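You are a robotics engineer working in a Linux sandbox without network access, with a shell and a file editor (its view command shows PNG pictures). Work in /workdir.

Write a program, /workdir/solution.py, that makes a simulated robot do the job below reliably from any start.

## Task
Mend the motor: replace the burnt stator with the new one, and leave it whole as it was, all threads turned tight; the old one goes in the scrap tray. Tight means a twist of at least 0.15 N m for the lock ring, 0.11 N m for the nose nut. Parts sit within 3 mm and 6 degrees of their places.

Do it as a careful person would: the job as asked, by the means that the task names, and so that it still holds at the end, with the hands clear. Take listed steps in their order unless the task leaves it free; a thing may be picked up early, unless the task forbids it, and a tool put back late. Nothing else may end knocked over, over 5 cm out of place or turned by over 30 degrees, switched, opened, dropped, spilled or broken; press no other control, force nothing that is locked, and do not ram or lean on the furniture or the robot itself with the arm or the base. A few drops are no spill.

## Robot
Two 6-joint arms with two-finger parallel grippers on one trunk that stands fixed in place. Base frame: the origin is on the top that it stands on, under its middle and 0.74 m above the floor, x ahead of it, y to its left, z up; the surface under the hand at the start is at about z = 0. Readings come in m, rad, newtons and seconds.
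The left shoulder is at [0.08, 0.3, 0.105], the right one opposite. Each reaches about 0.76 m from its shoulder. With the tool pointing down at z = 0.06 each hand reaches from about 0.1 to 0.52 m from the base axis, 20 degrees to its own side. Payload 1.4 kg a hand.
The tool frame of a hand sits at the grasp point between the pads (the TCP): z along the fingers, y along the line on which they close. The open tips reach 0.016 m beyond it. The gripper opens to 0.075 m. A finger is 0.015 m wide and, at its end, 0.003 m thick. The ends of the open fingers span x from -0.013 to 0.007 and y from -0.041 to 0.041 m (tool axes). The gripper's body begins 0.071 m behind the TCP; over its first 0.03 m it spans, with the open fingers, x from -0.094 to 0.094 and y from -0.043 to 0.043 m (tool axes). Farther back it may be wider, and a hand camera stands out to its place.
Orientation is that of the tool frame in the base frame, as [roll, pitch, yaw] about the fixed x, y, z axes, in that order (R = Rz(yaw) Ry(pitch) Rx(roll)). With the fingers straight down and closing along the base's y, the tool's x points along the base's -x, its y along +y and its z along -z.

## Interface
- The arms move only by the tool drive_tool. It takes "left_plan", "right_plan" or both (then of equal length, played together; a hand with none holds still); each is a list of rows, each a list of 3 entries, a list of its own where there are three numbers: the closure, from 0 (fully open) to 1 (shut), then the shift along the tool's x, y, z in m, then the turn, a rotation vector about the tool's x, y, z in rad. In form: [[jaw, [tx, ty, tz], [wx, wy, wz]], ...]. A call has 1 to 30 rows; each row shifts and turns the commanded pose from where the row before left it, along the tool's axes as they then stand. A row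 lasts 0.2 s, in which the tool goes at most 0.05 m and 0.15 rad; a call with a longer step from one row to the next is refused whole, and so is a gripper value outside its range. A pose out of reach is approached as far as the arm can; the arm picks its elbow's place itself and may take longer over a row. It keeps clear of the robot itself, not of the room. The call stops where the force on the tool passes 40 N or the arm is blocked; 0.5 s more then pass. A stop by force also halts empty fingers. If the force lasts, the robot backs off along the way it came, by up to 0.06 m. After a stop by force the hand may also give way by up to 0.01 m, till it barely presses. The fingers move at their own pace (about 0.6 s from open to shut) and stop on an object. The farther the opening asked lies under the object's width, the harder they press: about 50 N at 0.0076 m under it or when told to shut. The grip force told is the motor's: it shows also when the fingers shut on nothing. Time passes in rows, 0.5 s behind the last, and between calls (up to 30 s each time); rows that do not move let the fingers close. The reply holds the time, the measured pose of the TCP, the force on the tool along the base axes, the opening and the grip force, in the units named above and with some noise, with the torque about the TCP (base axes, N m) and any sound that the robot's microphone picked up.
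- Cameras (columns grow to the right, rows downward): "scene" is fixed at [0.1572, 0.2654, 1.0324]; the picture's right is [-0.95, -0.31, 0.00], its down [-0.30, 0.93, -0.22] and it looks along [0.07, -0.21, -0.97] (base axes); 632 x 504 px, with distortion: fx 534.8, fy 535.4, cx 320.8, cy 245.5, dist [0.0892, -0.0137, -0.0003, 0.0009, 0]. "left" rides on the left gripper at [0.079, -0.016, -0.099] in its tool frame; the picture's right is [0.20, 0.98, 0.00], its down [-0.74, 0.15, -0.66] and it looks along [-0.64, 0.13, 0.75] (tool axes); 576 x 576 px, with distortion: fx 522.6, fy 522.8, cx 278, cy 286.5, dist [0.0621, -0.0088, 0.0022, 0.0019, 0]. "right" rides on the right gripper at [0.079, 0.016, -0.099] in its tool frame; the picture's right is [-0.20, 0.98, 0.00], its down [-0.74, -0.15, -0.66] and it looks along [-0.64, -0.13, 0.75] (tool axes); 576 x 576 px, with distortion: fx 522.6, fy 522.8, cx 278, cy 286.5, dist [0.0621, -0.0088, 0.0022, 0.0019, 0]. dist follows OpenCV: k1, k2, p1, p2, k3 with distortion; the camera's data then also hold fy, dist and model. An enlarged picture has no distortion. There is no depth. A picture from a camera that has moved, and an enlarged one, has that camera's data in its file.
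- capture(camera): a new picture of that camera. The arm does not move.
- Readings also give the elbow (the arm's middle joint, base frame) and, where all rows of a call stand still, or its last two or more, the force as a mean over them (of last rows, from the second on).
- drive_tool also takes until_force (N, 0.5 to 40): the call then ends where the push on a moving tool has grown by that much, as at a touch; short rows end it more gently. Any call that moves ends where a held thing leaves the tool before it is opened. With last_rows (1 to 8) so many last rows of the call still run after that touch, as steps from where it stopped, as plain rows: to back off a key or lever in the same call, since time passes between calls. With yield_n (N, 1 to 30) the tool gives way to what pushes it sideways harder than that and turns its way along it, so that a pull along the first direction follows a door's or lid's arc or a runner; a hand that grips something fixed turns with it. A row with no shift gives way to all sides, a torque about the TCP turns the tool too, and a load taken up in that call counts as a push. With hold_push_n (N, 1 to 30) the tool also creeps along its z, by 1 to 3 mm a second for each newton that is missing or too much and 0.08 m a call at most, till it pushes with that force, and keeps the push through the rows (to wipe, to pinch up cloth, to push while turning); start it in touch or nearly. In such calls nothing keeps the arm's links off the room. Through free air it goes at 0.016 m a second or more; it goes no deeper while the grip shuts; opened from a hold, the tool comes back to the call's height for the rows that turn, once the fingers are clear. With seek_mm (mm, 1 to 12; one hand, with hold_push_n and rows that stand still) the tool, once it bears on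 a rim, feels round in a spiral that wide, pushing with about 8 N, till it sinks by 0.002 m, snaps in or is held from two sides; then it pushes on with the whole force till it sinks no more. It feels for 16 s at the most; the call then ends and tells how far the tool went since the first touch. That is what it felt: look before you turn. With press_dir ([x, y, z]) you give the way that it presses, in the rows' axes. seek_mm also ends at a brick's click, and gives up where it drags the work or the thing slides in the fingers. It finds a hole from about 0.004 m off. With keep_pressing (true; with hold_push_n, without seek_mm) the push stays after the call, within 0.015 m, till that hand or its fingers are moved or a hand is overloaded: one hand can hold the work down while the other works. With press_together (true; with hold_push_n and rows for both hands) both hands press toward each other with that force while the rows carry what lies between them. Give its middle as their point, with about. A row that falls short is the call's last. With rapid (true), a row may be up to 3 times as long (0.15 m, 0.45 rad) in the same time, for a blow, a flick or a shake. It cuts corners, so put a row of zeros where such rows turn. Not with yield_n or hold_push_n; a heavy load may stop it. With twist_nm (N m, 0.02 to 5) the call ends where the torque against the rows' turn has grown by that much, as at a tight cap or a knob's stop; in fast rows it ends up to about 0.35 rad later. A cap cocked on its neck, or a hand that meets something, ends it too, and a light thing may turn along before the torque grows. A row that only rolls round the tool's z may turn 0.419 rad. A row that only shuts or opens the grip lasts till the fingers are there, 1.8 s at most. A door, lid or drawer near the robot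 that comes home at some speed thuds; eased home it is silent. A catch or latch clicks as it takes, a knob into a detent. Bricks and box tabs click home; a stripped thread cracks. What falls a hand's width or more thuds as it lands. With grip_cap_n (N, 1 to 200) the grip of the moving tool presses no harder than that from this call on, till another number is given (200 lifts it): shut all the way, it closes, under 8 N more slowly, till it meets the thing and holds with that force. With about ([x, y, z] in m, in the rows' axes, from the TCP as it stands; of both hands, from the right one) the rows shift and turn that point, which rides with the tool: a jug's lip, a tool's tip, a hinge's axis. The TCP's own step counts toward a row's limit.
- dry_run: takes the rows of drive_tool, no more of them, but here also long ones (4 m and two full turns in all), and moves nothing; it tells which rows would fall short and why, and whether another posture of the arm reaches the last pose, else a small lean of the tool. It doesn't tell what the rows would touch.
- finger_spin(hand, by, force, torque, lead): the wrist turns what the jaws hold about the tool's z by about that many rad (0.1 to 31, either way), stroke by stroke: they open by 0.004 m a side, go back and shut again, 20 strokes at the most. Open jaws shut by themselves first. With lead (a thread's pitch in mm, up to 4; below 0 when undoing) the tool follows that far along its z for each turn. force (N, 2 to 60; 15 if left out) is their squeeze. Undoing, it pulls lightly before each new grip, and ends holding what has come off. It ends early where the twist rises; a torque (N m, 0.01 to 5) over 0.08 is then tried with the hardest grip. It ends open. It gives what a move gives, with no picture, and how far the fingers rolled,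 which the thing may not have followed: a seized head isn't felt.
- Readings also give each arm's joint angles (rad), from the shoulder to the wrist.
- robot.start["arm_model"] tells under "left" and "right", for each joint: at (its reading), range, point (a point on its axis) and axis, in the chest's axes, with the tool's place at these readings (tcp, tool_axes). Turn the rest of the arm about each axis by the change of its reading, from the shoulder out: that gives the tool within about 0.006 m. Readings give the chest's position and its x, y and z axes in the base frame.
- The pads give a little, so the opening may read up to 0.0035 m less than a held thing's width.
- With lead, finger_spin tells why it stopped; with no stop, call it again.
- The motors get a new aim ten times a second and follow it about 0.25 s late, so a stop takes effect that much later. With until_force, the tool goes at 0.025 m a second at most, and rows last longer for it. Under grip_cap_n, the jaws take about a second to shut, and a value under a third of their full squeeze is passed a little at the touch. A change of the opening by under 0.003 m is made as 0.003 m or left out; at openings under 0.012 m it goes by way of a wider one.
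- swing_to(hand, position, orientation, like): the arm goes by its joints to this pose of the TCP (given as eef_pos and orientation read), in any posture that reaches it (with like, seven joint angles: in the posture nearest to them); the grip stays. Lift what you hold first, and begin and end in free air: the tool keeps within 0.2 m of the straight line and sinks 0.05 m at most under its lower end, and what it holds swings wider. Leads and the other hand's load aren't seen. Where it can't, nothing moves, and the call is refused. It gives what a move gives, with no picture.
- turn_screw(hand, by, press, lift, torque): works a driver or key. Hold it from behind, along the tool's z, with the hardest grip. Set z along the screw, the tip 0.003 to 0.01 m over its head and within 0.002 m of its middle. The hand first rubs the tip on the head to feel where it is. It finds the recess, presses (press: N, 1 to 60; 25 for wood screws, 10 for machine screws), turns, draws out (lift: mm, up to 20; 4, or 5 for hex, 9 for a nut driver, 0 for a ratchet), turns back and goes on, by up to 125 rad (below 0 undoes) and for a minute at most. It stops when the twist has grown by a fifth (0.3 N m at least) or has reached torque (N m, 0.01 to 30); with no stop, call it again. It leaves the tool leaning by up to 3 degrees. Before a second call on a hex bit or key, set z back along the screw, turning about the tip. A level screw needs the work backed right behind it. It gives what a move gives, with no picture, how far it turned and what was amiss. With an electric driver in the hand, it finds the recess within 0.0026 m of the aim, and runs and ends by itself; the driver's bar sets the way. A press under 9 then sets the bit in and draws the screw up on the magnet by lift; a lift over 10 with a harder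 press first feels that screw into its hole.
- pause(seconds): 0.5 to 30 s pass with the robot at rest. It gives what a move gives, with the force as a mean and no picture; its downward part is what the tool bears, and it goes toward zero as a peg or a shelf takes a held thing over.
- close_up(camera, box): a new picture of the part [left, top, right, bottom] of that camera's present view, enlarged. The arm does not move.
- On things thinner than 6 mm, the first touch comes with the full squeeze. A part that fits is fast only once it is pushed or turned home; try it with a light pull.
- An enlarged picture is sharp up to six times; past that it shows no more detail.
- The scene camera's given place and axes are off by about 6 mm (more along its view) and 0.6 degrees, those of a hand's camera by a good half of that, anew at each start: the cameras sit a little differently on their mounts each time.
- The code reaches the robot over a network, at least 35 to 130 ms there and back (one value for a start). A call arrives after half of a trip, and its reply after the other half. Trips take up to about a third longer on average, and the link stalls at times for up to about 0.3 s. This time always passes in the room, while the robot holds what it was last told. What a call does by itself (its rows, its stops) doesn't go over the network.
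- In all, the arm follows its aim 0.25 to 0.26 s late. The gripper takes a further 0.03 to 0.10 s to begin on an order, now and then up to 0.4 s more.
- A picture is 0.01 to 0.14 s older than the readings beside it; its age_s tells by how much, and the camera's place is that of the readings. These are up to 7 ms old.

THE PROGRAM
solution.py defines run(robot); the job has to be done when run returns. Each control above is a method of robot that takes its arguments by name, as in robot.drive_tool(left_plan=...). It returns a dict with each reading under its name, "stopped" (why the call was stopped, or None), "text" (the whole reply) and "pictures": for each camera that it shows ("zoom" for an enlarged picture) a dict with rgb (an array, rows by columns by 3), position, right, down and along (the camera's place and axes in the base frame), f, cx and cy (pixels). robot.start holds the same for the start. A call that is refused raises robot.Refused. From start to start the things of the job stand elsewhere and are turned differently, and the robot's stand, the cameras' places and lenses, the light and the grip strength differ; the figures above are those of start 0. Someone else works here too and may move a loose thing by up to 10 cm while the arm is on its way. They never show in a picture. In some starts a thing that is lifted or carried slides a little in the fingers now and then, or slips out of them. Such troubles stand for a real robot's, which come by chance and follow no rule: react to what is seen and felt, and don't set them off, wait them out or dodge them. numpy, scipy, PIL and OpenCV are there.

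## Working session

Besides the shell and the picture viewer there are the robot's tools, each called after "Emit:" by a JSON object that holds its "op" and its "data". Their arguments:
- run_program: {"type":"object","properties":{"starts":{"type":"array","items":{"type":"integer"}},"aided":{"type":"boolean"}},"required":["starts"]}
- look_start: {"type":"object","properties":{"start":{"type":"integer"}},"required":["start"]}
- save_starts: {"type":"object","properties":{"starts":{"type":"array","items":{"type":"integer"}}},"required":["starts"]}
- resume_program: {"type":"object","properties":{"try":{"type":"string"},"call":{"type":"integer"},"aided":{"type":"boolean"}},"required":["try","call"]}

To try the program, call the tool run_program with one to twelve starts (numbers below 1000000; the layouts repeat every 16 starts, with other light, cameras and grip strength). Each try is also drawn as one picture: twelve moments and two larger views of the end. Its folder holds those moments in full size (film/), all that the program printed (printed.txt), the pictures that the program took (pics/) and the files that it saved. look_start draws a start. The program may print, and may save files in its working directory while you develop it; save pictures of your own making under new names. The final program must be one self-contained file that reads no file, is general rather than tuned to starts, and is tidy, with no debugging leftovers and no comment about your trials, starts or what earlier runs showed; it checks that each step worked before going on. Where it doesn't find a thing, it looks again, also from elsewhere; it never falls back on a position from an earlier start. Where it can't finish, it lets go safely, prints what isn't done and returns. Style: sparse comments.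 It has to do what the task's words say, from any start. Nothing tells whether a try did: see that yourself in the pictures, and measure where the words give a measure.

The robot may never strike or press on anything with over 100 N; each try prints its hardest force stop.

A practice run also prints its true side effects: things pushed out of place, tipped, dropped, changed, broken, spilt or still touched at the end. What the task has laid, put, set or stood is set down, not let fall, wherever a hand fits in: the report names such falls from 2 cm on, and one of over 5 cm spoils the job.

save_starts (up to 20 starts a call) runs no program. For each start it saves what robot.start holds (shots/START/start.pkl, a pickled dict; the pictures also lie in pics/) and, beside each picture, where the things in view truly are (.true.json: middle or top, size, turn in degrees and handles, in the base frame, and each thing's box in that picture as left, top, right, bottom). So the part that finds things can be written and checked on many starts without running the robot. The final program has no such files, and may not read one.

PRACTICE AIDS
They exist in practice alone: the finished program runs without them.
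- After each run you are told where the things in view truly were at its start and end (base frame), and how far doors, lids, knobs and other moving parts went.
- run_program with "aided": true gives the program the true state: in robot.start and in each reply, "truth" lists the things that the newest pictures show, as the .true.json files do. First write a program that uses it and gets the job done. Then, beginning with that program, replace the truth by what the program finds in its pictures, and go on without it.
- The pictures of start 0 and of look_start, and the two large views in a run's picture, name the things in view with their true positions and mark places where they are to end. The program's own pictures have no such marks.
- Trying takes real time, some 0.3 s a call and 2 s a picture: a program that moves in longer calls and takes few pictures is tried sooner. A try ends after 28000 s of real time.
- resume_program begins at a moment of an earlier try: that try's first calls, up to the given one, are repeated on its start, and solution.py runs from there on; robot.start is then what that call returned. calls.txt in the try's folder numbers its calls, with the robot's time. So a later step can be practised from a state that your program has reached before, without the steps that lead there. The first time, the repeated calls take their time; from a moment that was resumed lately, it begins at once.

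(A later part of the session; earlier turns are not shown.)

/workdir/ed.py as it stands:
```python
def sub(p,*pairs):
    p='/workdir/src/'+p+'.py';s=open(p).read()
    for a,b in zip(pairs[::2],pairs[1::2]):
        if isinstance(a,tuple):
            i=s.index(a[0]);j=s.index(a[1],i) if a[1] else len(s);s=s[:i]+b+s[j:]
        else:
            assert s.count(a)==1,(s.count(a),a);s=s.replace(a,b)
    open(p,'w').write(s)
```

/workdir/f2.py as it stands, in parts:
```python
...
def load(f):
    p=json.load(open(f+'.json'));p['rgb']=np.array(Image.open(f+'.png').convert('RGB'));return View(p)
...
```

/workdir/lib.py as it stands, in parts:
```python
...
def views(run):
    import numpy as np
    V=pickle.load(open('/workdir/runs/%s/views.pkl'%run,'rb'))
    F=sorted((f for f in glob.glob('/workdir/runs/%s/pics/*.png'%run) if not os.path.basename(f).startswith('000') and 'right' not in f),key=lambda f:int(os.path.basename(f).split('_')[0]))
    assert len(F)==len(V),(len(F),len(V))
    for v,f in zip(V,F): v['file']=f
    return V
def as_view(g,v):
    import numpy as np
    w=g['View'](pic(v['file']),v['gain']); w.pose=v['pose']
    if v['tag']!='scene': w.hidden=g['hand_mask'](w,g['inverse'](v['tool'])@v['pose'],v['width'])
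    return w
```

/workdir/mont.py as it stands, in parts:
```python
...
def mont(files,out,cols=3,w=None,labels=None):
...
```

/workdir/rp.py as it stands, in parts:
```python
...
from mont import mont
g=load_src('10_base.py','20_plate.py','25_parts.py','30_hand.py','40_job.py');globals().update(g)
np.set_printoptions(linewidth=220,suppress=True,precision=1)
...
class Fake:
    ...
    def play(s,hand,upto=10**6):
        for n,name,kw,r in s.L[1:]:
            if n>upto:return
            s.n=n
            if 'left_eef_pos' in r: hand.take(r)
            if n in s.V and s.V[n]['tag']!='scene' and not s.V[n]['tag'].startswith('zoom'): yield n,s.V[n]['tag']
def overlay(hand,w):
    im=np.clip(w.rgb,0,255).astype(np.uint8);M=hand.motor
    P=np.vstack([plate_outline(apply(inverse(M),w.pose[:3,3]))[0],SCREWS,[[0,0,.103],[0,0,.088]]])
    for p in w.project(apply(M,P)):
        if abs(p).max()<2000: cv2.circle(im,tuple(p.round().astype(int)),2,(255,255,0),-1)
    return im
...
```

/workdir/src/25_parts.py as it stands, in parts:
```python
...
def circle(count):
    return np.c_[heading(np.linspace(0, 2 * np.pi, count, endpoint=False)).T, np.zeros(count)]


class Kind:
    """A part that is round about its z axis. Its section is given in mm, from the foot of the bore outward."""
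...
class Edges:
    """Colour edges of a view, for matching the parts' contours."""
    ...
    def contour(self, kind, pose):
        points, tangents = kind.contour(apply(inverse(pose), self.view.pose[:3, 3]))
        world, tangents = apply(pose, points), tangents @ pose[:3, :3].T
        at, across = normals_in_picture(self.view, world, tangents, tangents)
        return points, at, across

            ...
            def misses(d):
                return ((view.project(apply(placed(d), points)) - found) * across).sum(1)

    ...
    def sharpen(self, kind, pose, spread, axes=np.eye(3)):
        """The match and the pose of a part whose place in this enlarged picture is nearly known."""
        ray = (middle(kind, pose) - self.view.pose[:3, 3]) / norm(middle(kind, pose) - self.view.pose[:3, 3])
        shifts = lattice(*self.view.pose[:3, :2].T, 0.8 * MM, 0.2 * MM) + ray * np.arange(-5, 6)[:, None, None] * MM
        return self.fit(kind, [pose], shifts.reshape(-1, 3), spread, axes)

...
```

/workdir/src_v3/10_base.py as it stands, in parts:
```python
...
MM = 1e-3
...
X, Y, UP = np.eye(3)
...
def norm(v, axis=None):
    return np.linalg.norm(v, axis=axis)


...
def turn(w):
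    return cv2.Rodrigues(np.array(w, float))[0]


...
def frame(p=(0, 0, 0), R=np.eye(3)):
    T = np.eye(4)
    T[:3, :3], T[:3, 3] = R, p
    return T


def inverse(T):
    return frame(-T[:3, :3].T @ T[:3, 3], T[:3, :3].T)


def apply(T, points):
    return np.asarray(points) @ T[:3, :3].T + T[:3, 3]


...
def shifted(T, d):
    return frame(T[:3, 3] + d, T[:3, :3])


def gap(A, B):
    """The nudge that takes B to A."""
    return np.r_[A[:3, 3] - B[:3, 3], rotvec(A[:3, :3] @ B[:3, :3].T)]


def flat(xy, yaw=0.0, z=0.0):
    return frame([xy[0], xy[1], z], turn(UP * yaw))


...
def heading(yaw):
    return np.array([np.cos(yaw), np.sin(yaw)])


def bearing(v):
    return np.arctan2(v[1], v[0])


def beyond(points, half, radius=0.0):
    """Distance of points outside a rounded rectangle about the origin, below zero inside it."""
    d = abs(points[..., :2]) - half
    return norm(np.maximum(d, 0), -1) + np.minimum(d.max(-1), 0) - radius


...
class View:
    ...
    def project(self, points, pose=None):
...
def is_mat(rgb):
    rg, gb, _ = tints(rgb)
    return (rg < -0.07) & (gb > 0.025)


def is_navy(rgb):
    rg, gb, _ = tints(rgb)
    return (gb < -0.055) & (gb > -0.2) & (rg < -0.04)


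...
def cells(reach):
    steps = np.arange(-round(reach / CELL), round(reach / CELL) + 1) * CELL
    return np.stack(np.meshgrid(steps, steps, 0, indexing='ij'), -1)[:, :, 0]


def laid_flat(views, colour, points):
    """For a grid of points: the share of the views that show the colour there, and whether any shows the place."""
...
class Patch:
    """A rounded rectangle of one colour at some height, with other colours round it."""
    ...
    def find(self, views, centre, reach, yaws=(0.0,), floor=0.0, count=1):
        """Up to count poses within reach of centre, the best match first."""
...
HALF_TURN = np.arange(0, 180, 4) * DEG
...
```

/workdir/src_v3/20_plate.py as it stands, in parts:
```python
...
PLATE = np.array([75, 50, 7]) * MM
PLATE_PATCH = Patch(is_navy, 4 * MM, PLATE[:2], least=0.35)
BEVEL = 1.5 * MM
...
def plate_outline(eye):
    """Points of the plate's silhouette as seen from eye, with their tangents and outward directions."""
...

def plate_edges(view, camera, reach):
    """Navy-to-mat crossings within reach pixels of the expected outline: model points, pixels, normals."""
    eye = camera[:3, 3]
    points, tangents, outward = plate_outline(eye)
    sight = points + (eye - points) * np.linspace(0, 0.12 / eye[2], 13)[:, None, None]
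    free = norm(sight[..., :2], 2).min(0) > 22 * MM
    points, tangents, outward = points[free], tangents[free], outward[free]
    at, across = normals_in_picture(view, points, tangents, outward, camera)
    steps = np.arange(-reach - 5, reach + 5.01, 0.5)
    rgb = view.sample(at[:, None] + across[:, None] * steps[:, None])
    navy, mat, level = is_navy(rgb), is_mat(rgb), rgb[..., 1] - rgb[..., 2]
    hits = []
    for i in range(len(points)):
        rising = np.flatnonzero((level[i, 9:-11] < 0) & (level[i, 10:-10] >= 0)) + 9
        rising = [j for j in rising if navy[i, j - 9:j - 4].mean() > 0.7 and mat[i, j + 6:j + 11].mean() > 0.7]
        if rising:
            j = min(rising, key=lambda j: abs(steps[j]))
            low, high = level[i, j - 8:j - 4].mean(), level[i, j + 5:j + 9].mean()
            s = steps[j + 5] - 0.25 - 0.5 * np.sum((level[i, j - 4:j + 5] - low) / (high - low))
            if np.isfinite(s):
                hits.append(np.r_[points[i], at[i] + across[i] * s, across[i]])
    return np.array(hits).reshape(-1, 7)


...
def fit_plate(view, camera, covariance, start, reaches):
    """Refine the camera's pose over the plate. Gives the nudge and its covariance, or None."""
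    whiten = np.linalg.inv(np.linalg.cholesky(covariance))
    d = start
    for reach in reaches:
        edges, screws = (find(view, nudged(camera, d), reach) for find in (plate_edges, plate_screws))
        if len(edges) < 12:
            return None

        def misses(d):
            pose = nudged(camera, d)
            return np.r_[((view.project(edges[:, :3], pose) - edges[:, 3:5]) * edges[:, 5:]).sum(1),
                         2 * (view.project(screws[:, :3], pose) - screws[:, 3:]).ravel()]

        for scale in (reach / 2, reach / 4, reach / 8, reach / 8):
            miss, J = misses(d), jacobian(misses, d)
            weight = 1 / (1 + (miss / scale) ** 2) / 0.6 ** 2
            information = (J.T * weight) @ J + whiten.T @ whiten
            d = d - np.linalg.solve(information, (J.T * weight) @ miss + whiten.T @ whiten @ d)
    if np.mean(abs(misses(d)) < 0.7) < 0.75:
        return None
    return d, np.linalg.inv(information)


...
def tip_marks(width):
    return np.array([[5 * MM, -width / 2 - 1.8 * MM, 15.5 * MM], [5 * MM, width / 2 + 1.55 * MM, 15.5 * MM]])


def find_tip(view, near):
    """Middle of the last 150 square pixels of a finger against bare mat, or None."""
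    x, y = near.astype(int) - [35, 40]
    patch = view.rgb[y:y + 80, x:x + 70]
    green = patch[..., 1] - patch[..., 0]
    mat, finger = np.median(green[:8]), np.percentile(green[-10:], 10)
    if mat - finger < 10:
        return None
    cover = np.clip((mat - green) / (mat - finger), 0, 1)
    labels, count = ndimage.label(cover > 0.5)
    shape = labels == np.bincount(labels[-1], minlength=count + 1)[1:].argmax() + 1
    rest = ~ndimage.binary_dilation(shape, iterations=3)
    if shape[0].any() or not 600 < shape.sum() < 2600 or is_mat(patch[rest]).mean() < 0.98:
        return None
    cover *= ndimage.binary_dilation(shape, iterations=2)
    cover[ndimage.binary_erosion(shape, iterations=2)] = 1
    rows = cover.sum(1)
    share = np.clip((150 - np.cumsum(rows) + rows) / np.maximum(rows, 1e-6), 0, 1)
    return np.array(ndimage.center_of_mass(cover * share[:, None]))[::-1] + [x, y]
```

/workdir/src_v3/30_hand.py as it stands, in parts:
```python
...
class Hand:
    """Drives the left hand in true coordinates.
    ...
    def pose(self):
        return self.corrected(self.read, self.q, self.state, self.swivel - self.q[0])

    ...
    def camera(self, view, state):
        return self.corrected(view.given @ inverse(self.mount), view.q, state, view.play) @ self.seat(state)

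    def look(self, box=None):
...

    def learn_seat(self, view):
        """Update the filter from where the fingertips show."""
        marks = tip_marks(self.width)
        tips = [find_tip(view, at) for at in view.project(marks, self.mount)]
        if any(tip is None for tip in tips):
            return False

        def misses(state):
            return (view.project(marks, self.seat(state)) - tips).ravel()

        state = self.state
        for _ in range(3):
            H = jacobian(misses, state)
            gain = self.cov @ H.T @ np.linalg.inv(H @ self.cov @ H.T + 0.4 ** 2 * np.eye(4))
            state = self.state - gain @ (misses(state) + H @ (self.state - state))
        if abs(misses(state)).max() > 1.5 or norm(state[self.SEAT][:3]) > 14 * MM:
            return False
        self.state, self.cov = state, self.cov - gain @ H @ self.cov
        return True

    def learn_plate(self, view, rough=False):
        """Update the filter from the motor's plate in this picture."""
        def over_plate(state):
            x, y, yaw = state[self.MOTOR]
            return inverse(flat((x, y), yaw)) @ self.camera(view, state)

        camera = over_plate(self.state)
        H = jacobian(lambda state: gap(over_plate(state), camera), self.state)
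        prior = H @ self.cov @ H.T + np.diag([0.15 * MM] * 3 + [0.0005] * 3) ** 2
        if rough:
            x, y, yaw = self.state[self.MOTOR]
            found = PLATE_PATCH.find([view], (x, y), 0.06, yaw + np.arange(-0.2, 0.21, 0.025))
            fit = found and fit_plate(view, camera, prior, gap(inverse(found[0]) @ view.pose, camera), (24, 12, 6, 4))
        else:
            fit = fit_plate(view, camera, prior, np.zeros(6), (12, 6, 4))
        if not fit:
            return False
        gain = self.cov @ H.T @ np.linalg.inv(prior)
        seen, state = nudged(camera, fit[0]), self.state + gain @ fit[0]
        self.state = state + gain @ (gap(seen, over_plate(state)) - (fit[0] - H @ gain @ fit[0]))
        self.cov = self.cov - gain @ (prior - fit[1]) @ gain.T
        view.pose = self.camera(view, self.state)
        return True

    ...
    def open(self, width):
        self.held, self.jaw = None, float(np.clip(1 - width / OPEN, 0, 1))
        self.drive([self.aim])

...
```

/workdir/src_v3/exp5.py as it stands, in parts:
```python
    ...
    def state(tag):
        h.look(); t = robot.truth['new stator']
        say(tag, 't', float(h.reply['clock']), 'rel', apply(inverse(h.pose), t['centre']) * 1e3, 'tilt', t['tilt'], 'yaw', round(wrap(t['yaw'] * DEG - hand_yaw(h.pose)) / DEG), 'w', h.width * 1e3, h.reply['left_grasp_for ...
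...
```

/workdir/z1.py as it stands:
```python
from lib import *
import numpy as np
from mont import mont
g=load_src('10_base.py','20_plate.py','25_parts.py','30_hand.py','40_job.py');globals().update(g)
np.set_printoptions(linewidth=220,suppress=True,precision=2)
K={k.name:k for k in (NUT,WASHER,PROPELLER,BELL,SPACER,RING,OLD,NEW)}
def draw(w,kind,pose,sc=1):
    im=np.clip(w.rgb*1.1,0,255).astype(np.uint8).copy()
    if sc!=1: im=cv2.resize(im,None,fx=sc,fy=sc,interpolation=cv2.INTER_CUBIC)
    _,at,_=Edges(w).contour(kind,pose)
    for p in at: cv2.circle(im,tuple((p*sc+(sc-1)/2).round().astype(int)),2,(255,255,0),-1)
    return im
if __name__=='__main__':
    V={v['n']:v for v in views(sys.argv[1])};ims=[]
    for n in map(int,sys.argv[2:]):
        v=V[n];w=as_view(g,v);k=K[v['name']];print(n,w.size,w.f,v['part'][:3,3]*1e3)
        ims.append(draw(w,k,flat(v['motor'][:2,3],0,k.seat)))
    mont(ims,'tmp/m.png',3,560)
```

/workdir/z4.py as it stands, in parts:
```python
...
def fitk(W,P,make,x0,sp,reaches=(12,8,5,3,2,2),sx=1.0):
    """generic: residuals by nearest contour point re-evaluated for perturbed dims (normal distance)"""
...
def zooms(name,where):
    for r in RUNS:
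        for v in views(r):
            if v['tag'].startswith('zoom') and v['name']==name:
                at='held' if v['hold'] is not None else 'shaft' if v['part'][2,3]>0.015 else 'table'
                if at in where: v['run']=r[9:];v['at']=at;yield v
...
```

View /workdir/tmp/m.png

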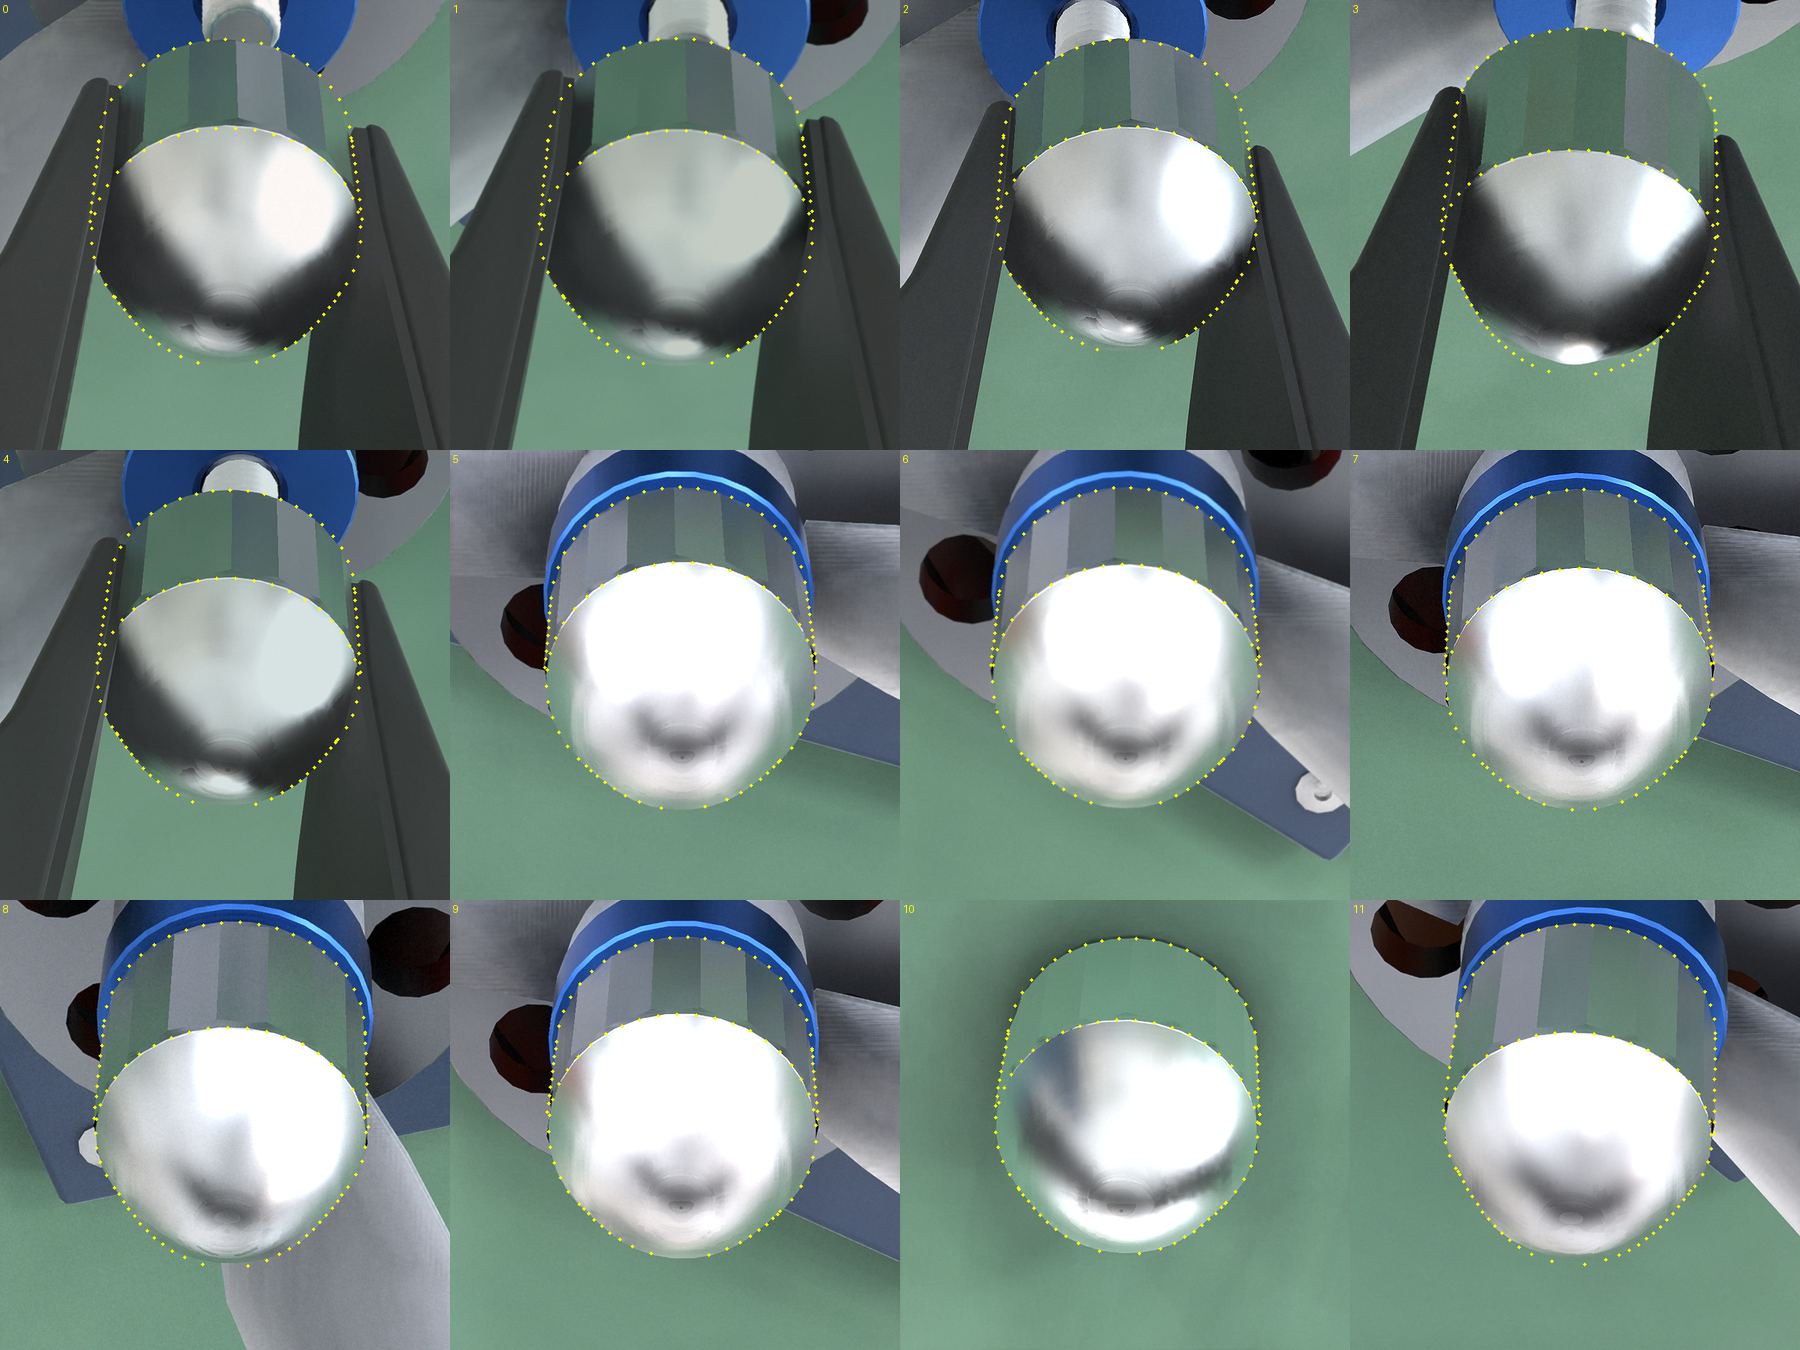

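```bash
cd /workdir && cat > z8.py <<'EOF'
from z4 import *
def nut2(x):
    R,zs,a,p,top=x
    dome=[(a*r,top-(top-zs)*r**p) for r in np.linspace(1,0,24)]
    return Kind('nose nut',is_grey,[(0,12),(4,12),(4,0),(R,0),(R,zs)]+dome,[(R,0),dome[0]],78)
Z=list(zooms('nose nut',['shaft','table']));W=[as_view(g,v) for v in Z]
for x in ([11.8,14.05,11.58,2.5,24.65],[11.78,14.05,11.57,2.6,24.9],[11.78,14.05,11.57,2.8,24.8]):
  k=nut2(x);o=[]
  for v,w in zip(Z,W):
    p=flat(v['motor'][:2,3],0,.078) if v['at']=='shaft' else v['part']
    m,q=Edges(w).sharpen(k,p,[2*MM]*3+[.01]*3);o.append('%.2f:%.1f'%(m,(q[2,3]-(.078 if v['at']=='shaft' else 0))*1e3))
  print(x,o)
def stat(x):
    R,z0,z1=x
    s=[(7.75,1),(8.75,0),(11.75,0),(R,z0),(R,z1),(11.75,14),(8.75,14),(7.75,13)]
    return Kind('s',is_red,s,s,0)
ns,P=pickle.load(open('tmp/statP.pkl','rb'));V={v['n']:v for v in views('021_start30')};W=[as_view(g,V[n]) for n in ns]
x,P2,D=fitk(W,P,stat,[20.8,2,12],[[.01]*5]*9,(12,10,8,6,6))
k=stat(x);mont([draw(w,k,p) for w,p in zip(W,P)][:6],'tmp/m.png',3,500)
for n,w,p in zip(ns,W,P):
    m,q=Edges(w).sharpen(k,shifted(p,np.array([1,0,1.5])*0*MM),[2*MM]*3+[.03]*3);print(n,'%.2f'%m,gap(q,p)*([1e3]*3+[57]*3))
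EOF
python3 z8.py
```

```text
[11.8, 14.05, 11.58, 2.5, 24.65] ['0.68:0.3', '0.81:0.2', '0.80:-0.0', '0.74:-0.4', '0.79:-0.3', '0.83:-0.2', '0.65:-0.3']
[11.78, 14.05, 11.57, 2.6, 24.9] ['0.72:0.4', '0.82:0.3', '0.77:0.1', '0.76:-0.2', '0.79:0.1', '0.86:-0.2', '0.68:0.4']
[11.78, 14.05, 11.57, 2.8, 24.8] ['0.70:0.0', '0.84:0.1', '0.80:-0.2', '0.83:-0.3', '0.80:-0.1', '0.88:-0.3', '0.68:0.3']
dims [20.58  2.09 11.74] share 0.42534596
272 0.40 [-0.69  0.45  0.98 -0.2  -0.08  0.  ]
636 0.44 [-0.34  0.05  0.75 -0.29 -0.12 -0.  ]
631 0.45 [-1.12  0.5   1.95  0.38  0.54 -0.  ]
278 0.62 [ 0.29 -0.09 -0.45  0.1   0.2  -0.  ]
475 0.64 [ 0.05  0.   -0.17 -0.06  0.04 -0.  ]
482 0.61 [ 0.06  0.2  -0.44 -0.02  0.05  0.  ]
486 0.61 [-0.03 -0.05  0.01 -0.2   0.14 -0.  ]
612 0.57 [-0.01  0.   -0.07 -0.11 -0.05 -0.  ]
619 0.57 [ 0.34 -0.09 -0.48  0.14  0.12  0.  ]
```

View /workdir/tmp/m.png

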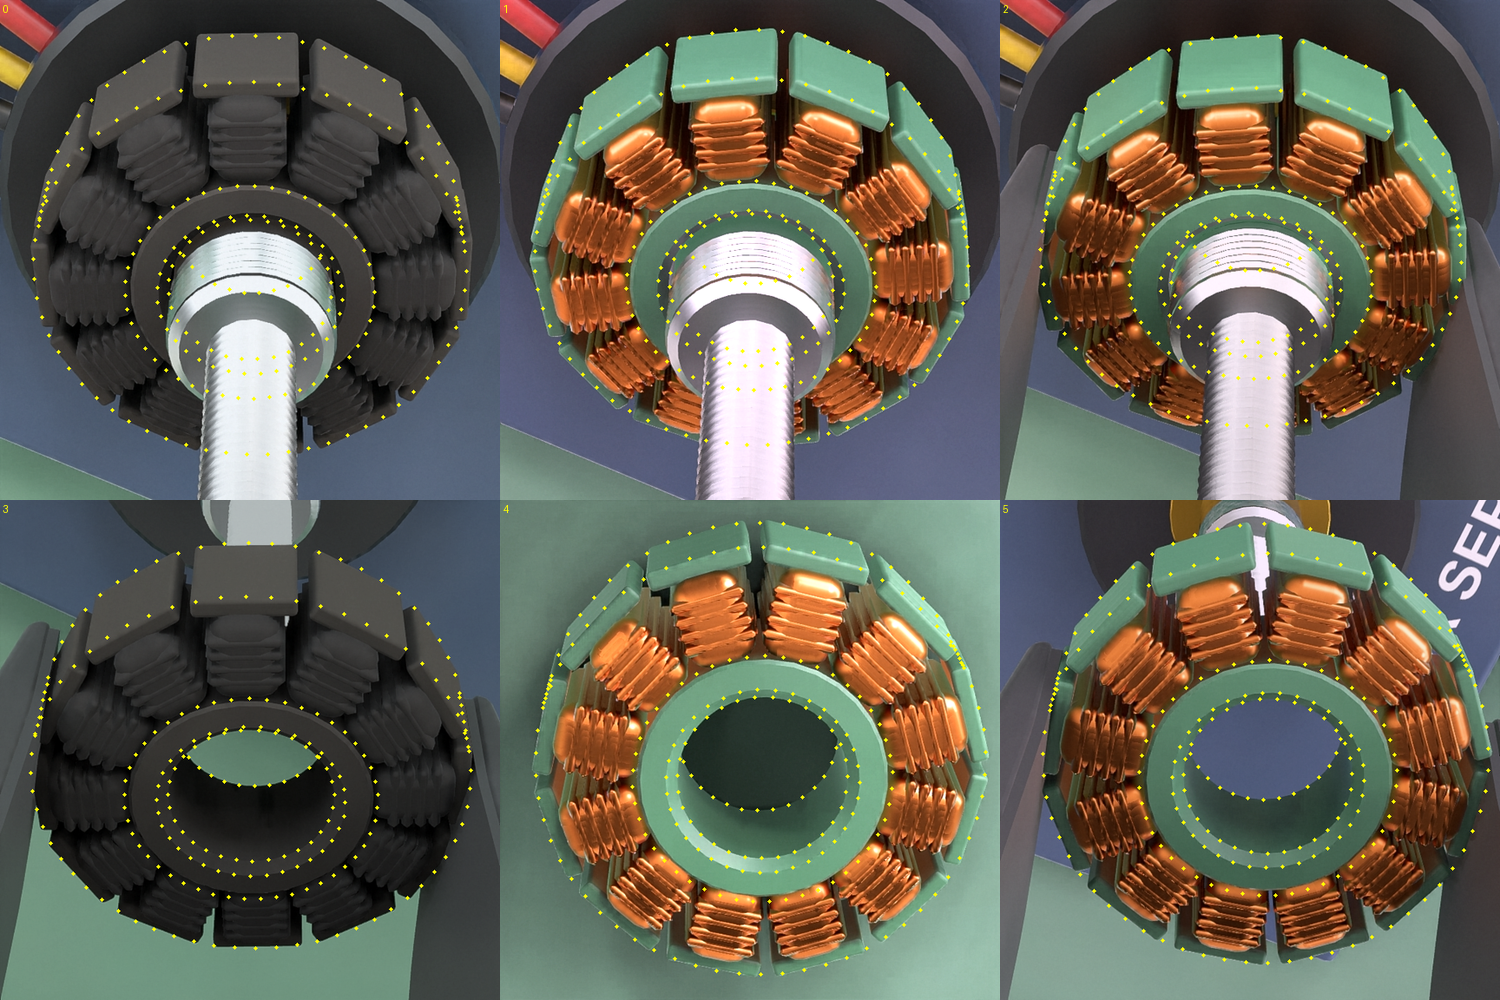

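```bash
cd /workdir && python3 - <<'EOF'
from ed import sub
sub('25_parts',"""    section = [(7.75, 1), (8.75, 0), (11.75, 0), (20.8, 2), (20.8, 12), (11.75, 14), (8.75, 14), (7.75, 13)]
    kind = Kind(name, colour, section, section, seat=22, mouth=46)
""","""    half = np.array([(7.75, 1), (8.75, 0), (11.75, 0), (11.75, 2.2), (20.6, 2.2)])
    section = np.vstack([half, half[::-1] * [1, -1] + [0, 14]])
    kind = Kind(name, colour, section, np.delete(section, [3, 6], 0), seat=22, mouth=46)
""","(11.58 * r, 24.65 - 10.6 * r ** 2.5)","(11.57 * r, 24.8 - 10.75 * r ** 2.8)")
EOF
cat > s1.py <<'EOF'
from rp import *
import glob
for r in sorted(glob.glob('runs/02[01]*')+glob.glob('runs/019*')):
    r=r[5:]
    try: F=Fake(r)
    except Exception as e: print(r,e);continue
    out=[]
    for k in range(4):
        h=Hand(F)
        for n,tag in F.play(h,20):
            if tag=='sweep':
                k-=1
                if k<0:
                    ok=h.learn_seat(h.look());s=h.state[9:15];A=h.mount[:3,:3]
                    if ok: out.append('%s%s'%(s[:3]@A*1e3,s[3:]@A*57.3))
                    break
    print(r,*out[:3])
EOF
python3 s1.py
```

```text
019_start19 [ 1.8 -2.1  4.1][ 0.1  0.1 -0.3] [ 2.7 -2.1  7.9][ 0.1  0.1 -0.6]
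019_start23 [-0.9  2.1  0.3][-0.1 -0.  -0.1] [-0.9  2.1  0.3][-0.1 -0.  -0.1]
019_start26 [ 3.4  0.2 -2.2][ 0.   0.2 -0.3] [ 3.4  0.2 -2.2][ 0.   0.2 -0.3]
019_start30 [ 3.9 -0.1 -4.8][0.  0.1 0.2]
020_start19 [ 1.8 -2.1  4.1][ 0.1  0.1 -0.3] [ 2.8 -2.1  8.3][ 0.1  0.2 -0.6]
020_start8 [-1.3 -0.8 -0.1][ 0.  -0.  -0.1] [-1.3 -0.8 -0.2][ 0.  -0.  -0.2]
021_start0 [0.4 1.6 6.2][-0.1 -0.1  0.3] [0.5 1.6 6.2][-0.1 -0.1  0.3]
021_start1 [-1.6  0.5  2. ][-0.  -0.1  0.1]
021_start22 [-3.  -0.5 11.1][-0.4 -0.6  3. ] [-0.2  0.1  0.4][-0. -0.  0.]
021_start23 [-0.9  2.1  0.3][-0.1 -0.  -0.1] [-0.9  2.1  0.3][-0.1 -0.  -0.1]
021_start30 [ 3.9 -0.1 -4.8][0.  0.1 0.2]
021_start8 [-1.3 -0.8 -0.1][ 0.  -0.  -0.1] [-1.3 -0.8 -0.2][ 0.  -0.  -0.1]
```

```bash
cd /workdir && cat > s2.py <<'EOF'
from rp import *
ims=[];lab=[]
for r in ('021_start22','020_start19','021_start30','021_start1'):
    F=Fake(r);h=Hand(F);o=[]
    for n,tag in F.play(h,36):
        if tag in('sweep','watch'):
            w=h.look();near=w.project(tip_marks(h.width),h.mount);t=[find_tip(w,a) for a in near]
            o.append('%d%s'%(n,[None if a is None else a.round(1).tolist() for a in t]))
            if r[-2:] in('22','19') and len(o)<7:
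                for a,b in zip(near,t):
                    x,y=a.astype(int)-[35,40];im=cv2.resize(np.clip(w.rgb[y:y+80,x:x+70],0,255).astype(np.uint8),None,fx=3,fy=3)
                    if b is not None: cv2.circle(im,tuple(((b-[x,y])*3+1).astype(int)),3,(255,255,0),-1)
                    ims.append(im);lab.append(str(n))
    print(r,*o)
mont(ims,'tmp/m.png',6,210,lab)
EOF
python3 s2.py
```

```text
021_start22 4[[130.5, 192.7], [454.6, 230.2]] 7[[130.4, 192.7], [426.6, 244.3]] 10[None, [426.7, 244.4]] 13[None, [426.6, 244.3]] 16[[130.3, 192.5], [426.7, 244.4]] 19[[130.4, 192.6], [426.6, 244.3]] 22[None, [413.3, 242.4]] 25[None, [426.5, 244.3]] 28[None, [426.5, 244.3]] 31[None, None] 34[[130.3, 192.5], [426.7, 244.2]]
020_start19 4[[113.4, 198.8], None] 7[[113.4, 198.9], [418.4, 253.2]] 10[[103.0, 194.8], [418.4, 253.0]] 13[None, [418.3, 253.0]] 16[None, None] 19[[113.6, 199.3], None] 22[None, [396.6, 245.3]] 25[None, [418.2, 253.1]] 28[None, [418.2, 253.1]] 31[None, None] 34[[113.1, 198.9], [418.4, 252.9]]
021_start30 4[[117.9, 196.2], None] 7[[117.8, 196.1], [405.2, 245.0]] 10[None, [405.2, 245.2]] 13[None, [405.1, 244.9]] 16[[100.4, 175.1], None] 19[None, None] 22[None, None] 25[[117.8, 196.2], [405.1, 245.1]] 28[None, [405.1, 245.1]] 31[[117.9, 196.1], [405.0, 245.0]] 34[None, None]
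021_start1 4[[128.6, 185.4], None] 7[[128.5, 185.4], [430.2, 237.5]] 10[None, [430.1, 237.3]] 13[None, [430.0, 237.4]] 16[None, None] 19[[128.5, 185.4], None] 22[None, [430.1, 237.5]] 25[None, [429.9, 237.4]] 28[None, [430.0, 237.3]] 31[[128.7, 185.2], [430.0, 237.4]] 34[None, None]
```

View /workdir/tmp/m.png

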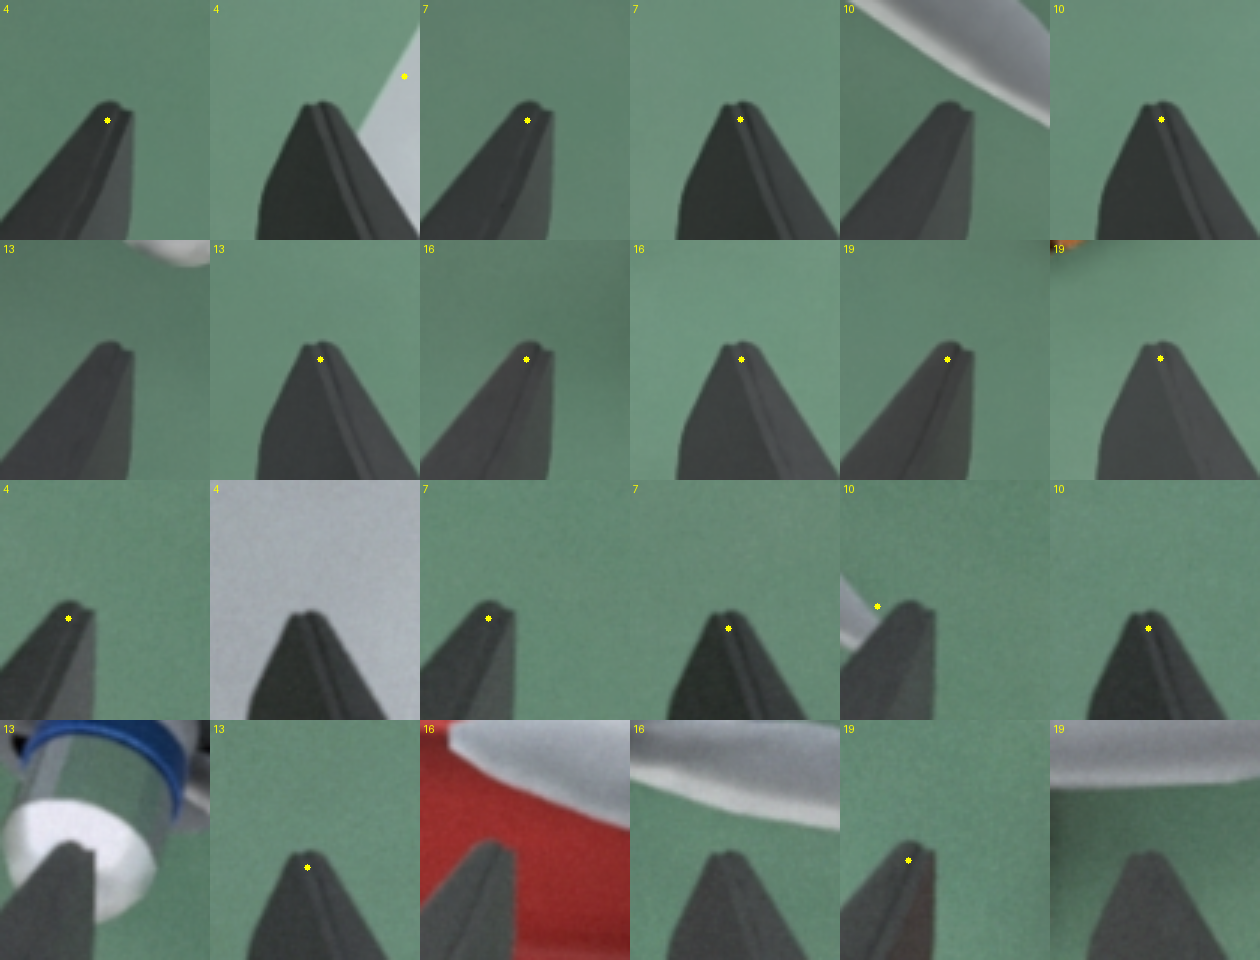

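```bash
cd /workdir && python3 - <<'EOF'
from ed import sub
sub('20_plate',"PLATE_PATCH = Patch(is_navy, 4 * MM, PLATE[:2], least=0.35)","PLATE_PATCH = Patch(is_navy, 4 * MM, PLATE[:2], least=0.35)",
("def plate_edges(","    at, across = normals"),'''def plate_near(view, guess):
    """The pose near guess at which the plate's outline best parts navy from mat."""
    grid = cells(0.16) + guess[:3, 3] + UP * 4 * MM
    contrast = laid_flat([view], lambda rgb: 1.0 * is_navy(rgb) - is_mat(rgb), grid)[0]
    turns, scores = [turn(UP * yaw) @ guess[:3, :3] for yaw in np.arange(-0.25, 0.26, 0.025)], []
    for R in turns:
        out = beyond(cells(0.1) @ R, PLATE[:2])
        inner, outer = (out < 0) & (out > -5 * MM), (out > 0) & (out < 5 * MM)
        scores.append(cv2.filter2D(contrast, -1, np.float32(inner / inner.sum() - outer / outer.sum()))[50:-50, 50:-50])
    best, row, column = np.unravel_index(np.argmax(scores), np.shape(scores))
    return frame(grid[row + 50, column + 50] * [1, 1, 0], turns[best])


def plate_edges(view, camera, reach):
    """Navy-to-mat crossings within reach pixels of the expected outline: model points, pixels, normals."""
    eye = camera[:3, 3]
    points, tangents, outward = plate_outline(eye)
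    sight = points + (eye - points) * np.linspace(0, 0.12 / eye[2], 13)[:, None, None]
    free = norm(sight[..., :2], 2).min(0) > 22 * MM
    points, tangents, outward = points[free], tangents[free], outward[free]
''',
'''    if np.mean(abs(misses(d)) < 0.7) < 0.75:
        return None
''','''    good = abs(misses(d)) < 0.7
    sides = (abs(edges[good[:len(edges)], :2]) > PLATE[:2] - 3 * MM).sum(0)
    if good.mean() < 0.75 or reaches[0] > 12 and sides.min() < 8:
        return None
''',
("    return np.array(ndimage.center_of_mass(cover * share",None),'''    return np.array(ndimage.center_of_mass(cover * share[:, None]))[::-1] + [x, y]


def agreed(points):
    """The mean of the largest group of pixels that agree, or None if no two do."""
    points = np.array([point for point in points if point is not None]).reshape(-1, 2)
    near = norm(points[:, None] - points, 2) < 0.8
    return points[near[near.sum(1).argmax()]].mean(0) if near.sum() > len(points) else None
''')
sub('30_hand',("    def learn_seat(","        if any(tip is None"),'''    def learn_seat(self, views):
        """Update the filter from where the open fingertips show."""
        marks, view = tip_marks(self.width), views[0]
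        tips = [agreed(find_tip(view, at) for view in views) for at in view.project(marks, self.mount)]
''',
("        if rough:\n","        if not fit:"),'''        if rough:
            start = gap(inverse(plate_near(view, self.motor)) @ self.camera(view, self.state), camera)
            fit = fit_plate(view, camera, prior, start, (24, 12, 6, 4))
        else:
            fit = fit_plate(view, camera, prior, np.zeros(6), (12, 6, 4))
''')
EOF
cat > s3.py <<'EOF'
from rp import *
import glob,time
for r in sys.argv[1:] or [x[5:] for x in sorted(glob.glob('runs/02[01]*')+glob.glob('runs/019*'))]:
    F=Fake(r);h=Hand(F);vs=[];found=False;o=[];cnt=0
    for n,tag in F.play(h,140):
        if tag=='sweep':
            if not found: vs.append(h.look())
            continue
        if not found:
            o.append('seat %s'%h.learn_seat(vs))
            p=PLATE_PATCH.find(vs,h.chain.base+0.33*heading(-0.4),0.25,HALF_TURN,count=2)[0];h.state[h.MOTOR]=*p[:2,3],bearing(p[:2,0]);found=True
        if tag not in('watch','inspect','grasp'): continue
        cnt+=1;w=h.look();b=h.pose;m=h.motor;ok=h.learn_plate(w,tag=='watch');d=gap(inverse(h.motor)@h.pose,inverse(m)@b)
        o.append('%s%s%.1f'%(tag[0],'+' if ok else '-',norm(d[:3])*1e3))
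    print(r,*o,h.state[h.MOTOR]*[1e3,1e3,57.3],'off',h.state[:6]*57.3)
EOF
time python3 s3.py
```

```text
019_start19 seat True w+8.8 w+0.2 w+0.9 w+0.4 [289.  136.9  43.8] off [ 0.7 -0.9 -0.6 -0.5  0.4  0.4]Traceback (most recent call last):
  File "/workdir/s3.py", line 11, in <module>
    p=PLATE_PATCH.find(vs,h.chain.base+0.33*heading(-0.4),0.25,HALF_TURN,count=2)[0];h.state[h.MOTOR]=*p[:2,3],bearing(p[:2,0]);found=True
      ~~~~~~~~~~~~~~~~~~~~~~~~~~~~~~~~~~~~~~~~~~~~~~~~~~~~~~~~~~~~~~~~~~~~~~~~~~~^^^
IndexError: list index out of range

real	0m2.981s
user	0m3.069s
sys	0m0.107s
```

```bash
cd /workdir && sed -i 's/p=PLATE_PATCH.find(vs,h.chain.base+0.33\*heading(-0.4),0.25,HALF_TURN,count=2)\[0\];/p=(PLATE_PATCH.find(vs,h.chain.base+0.33*heading(-0.4),0.25,HALF_TURN,count=2)+[shifted(F.V[n]["motor"],np.array([.012,-.01,0]))])[0];/' s3.py && time python3 s3.py
```

```text
019_start19 seat True w+8.8 w+0.2 w+0.9 w+0.4 [289.  136.9  43.8] off [ 0.7 -0.9 -0.6 -0.5  0.4  0.4]
019_start23 seat True w+17.0 w+1.1 w+2.8 w+0.4 w+4.1 [452.4  86.6   0.4] off [-0.6  1.   0.   0.2 -0.9 -2. ]
019_start26 seat True w+6.1 w+1.5 w+0.6 w+0.4 w-0.0 [291.4 132.7  45.3] off [-0.1  0.1  0.2  0.1  0.1  1.9]
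019_start30 seat True w+31.0 w-0.0 w+2.1 w+0.1 w+0.6 w-0.0 [326.5 162.8  45.6] off [1.5 0.3 1.9 0.6 2.6 1.1]
020_start19 seat True w+9.2 w+1.2 w+1.7 w+0.6 w+2.9 i+0.3 g+0.4 g+0.4 g+0.1 g+0.3 g+0.2 g+0.3 g+0.0 g+0.3 g+0.2 g+0.1 i+0.7 [290.1 137.7  44.7] off [ 0.2 -1.  -0.2 -0.6  0.5  0.7]
020_start8 seat True w+20.4 w+1.6 w+0.9 w+0.3 w+4.6 i+1.1 g+0.1 g+0.1 g+0.5 g+0.0 g+0.3 g+0.2 g+0.3 g+0.2 g+0.2 g+0.1 i+1.1 [322.2 104.1  44.2] off [ 1.3 -0.1 -1.3 -2.3  1.1  0.7]
021_start0 seat True w+33.1 w+6.7 w+4.0 w+1.7 w+24.5 i+3.1 g+1.2 g+0.5 g+0.3 g+0.6 g+0.2 g+0.3 g+0.2 g+0.2 g+0.2 g+0.4 i+2.0 [315.7  91.8  38.8] off [ 5.9  0.6  1.2  0.8  0.9 -1.5]
021_start1 seat True w+13.4 w+1.0 w+0.7 w-0.0 w+0.9 w-0.0 i+0.8 g+1.2 g+0.4 g+0.8 g+0.5 g+0.4 g+0.3 g+0.3 g+1.1 g+0.4 g+0.1 i+0.9 [397.2 171.1  43.8] off [-0.1  0.3  0.3 -1.3  0.1 -2.2]
021_start22 seat True w+49.1 w-0.0 w+2.7 w+2.9 w-0.0 i+2.8 g+0.6 g+0.3 g+0.3 g+0.2 g+0.1 g+0.3 g+0.0 g+0.1 g+0.1 g+0.1 i+0.7 i+0.4 i+0.3 i+0.1 w+0.2 [289.  172.7 138.5] off [-2.7 -2.8  0.5  1.5  1.6 -4. ]
021_start23 seat True w+16.9 w+1.1 w+1.7 w+0.7 w+3.9 i+0.8 g+1.7 g+1.1 g+0.5 g+0.4 g+0.4 g+0.4 g+0.9 g+0.4 g+0.4 g+0.2 g+0.0 g+0.4 g+0.4 [448.3  86.9  -0.1] off [ 0.1 -0.4 -0.7  2.  -0.8 -1.6]
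021_start30 seat True w+30.9 w-0.0 w+2.5 w+0.7 w+0.9 w-0.0 i+0.4 g+1.0 g+0.4 g+0.2 g+0.2 g+0.1 g+0.3 g+0.3 g+0.2 g+0.1 g+0.2 i+0.3 [325.6 162.7  44.5] off [ 1.2 -0.3  1.7  1.3  2.7 -0.1]
021_start8 seat True w+20.8 w+1.2 w+0.4 w+0.9 w+5.7 i+0.4 g+0.6 g+0.3 g+0.1 g+0.3 g+0.1 g+0.1 g+0.3 g+0.2 g+0.3 g+0.2 i+1.0 [324.3 104.2  45.1] off [ 0.3 -0.3 -0.8 -2.8  1.1  0.7]
real	0m28.497s
user	0m27.986s
sys	0m0.292s
```

```bash
cd /workdir && cat > s4.py <<'EOF'
from rp import *
ims=[];lab=[]
for r,want in (('021_start30',[2,6]),('021_start22',[1,2]),('021_start1',[4]),('021_start0',[5])):
    F=Fake(r);h=Hand(F);vs=[];found=False;cnt=0
    for n,tag in F.play(h,45):
        if tag=='sweep': vs.append(h.look());continue
        if not found:
            h.learn_seat(vs);p=PLATE_PATCH.find(vs,h.chain.base+0.33*heading(-0.4),0.25,HALF_TURN,count=2)[0];h.state[h.MOTOR]=*p[:2,3],bearing(p[:2,0]);found=True
        if tag!='watch': continue
        cnt+=1;w=h.look()
        if cnt in want:
            im=overlay(h,w);M=plate_near(w,h.motor);P=plate_outline(apply(inverse(M),w.pose[:3,3]))[0]
            for p in w.project(apply(M,P)):
                if abs(p).max()<2000: cv2.circle(im,tuple(p.round().astype(int)),2,(255,0,255),-1)
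            ims.append(im);lab.append(r+' %d'%n)
        h.learn_plate(w,True)
mont(ims,'tmp/m.png',3,520,lab)
EOF
python3 s4.py
```

```text
Traceback (most recent call last):
  File "/workdir/s4.py", line 8, in <module>
    h.learn_seat(vs);p=PLATE_PATCH.find(vs,h.chain.base+0.33*heading(-0.4),0.25,HALF_TURN,count=2)[0];h.state[h.MOTOR]=*p[:2,3],bearing(p[:2,0]);found=True
                       ~~~~~~~~~~~~~~~~~~~~~~~~~~~~~~~~~~~~~~~~~~~~~~~~~~~~~~~~~~~~~~~~~~~~~~~~~~~^^^
IndexError: list index out of range
```

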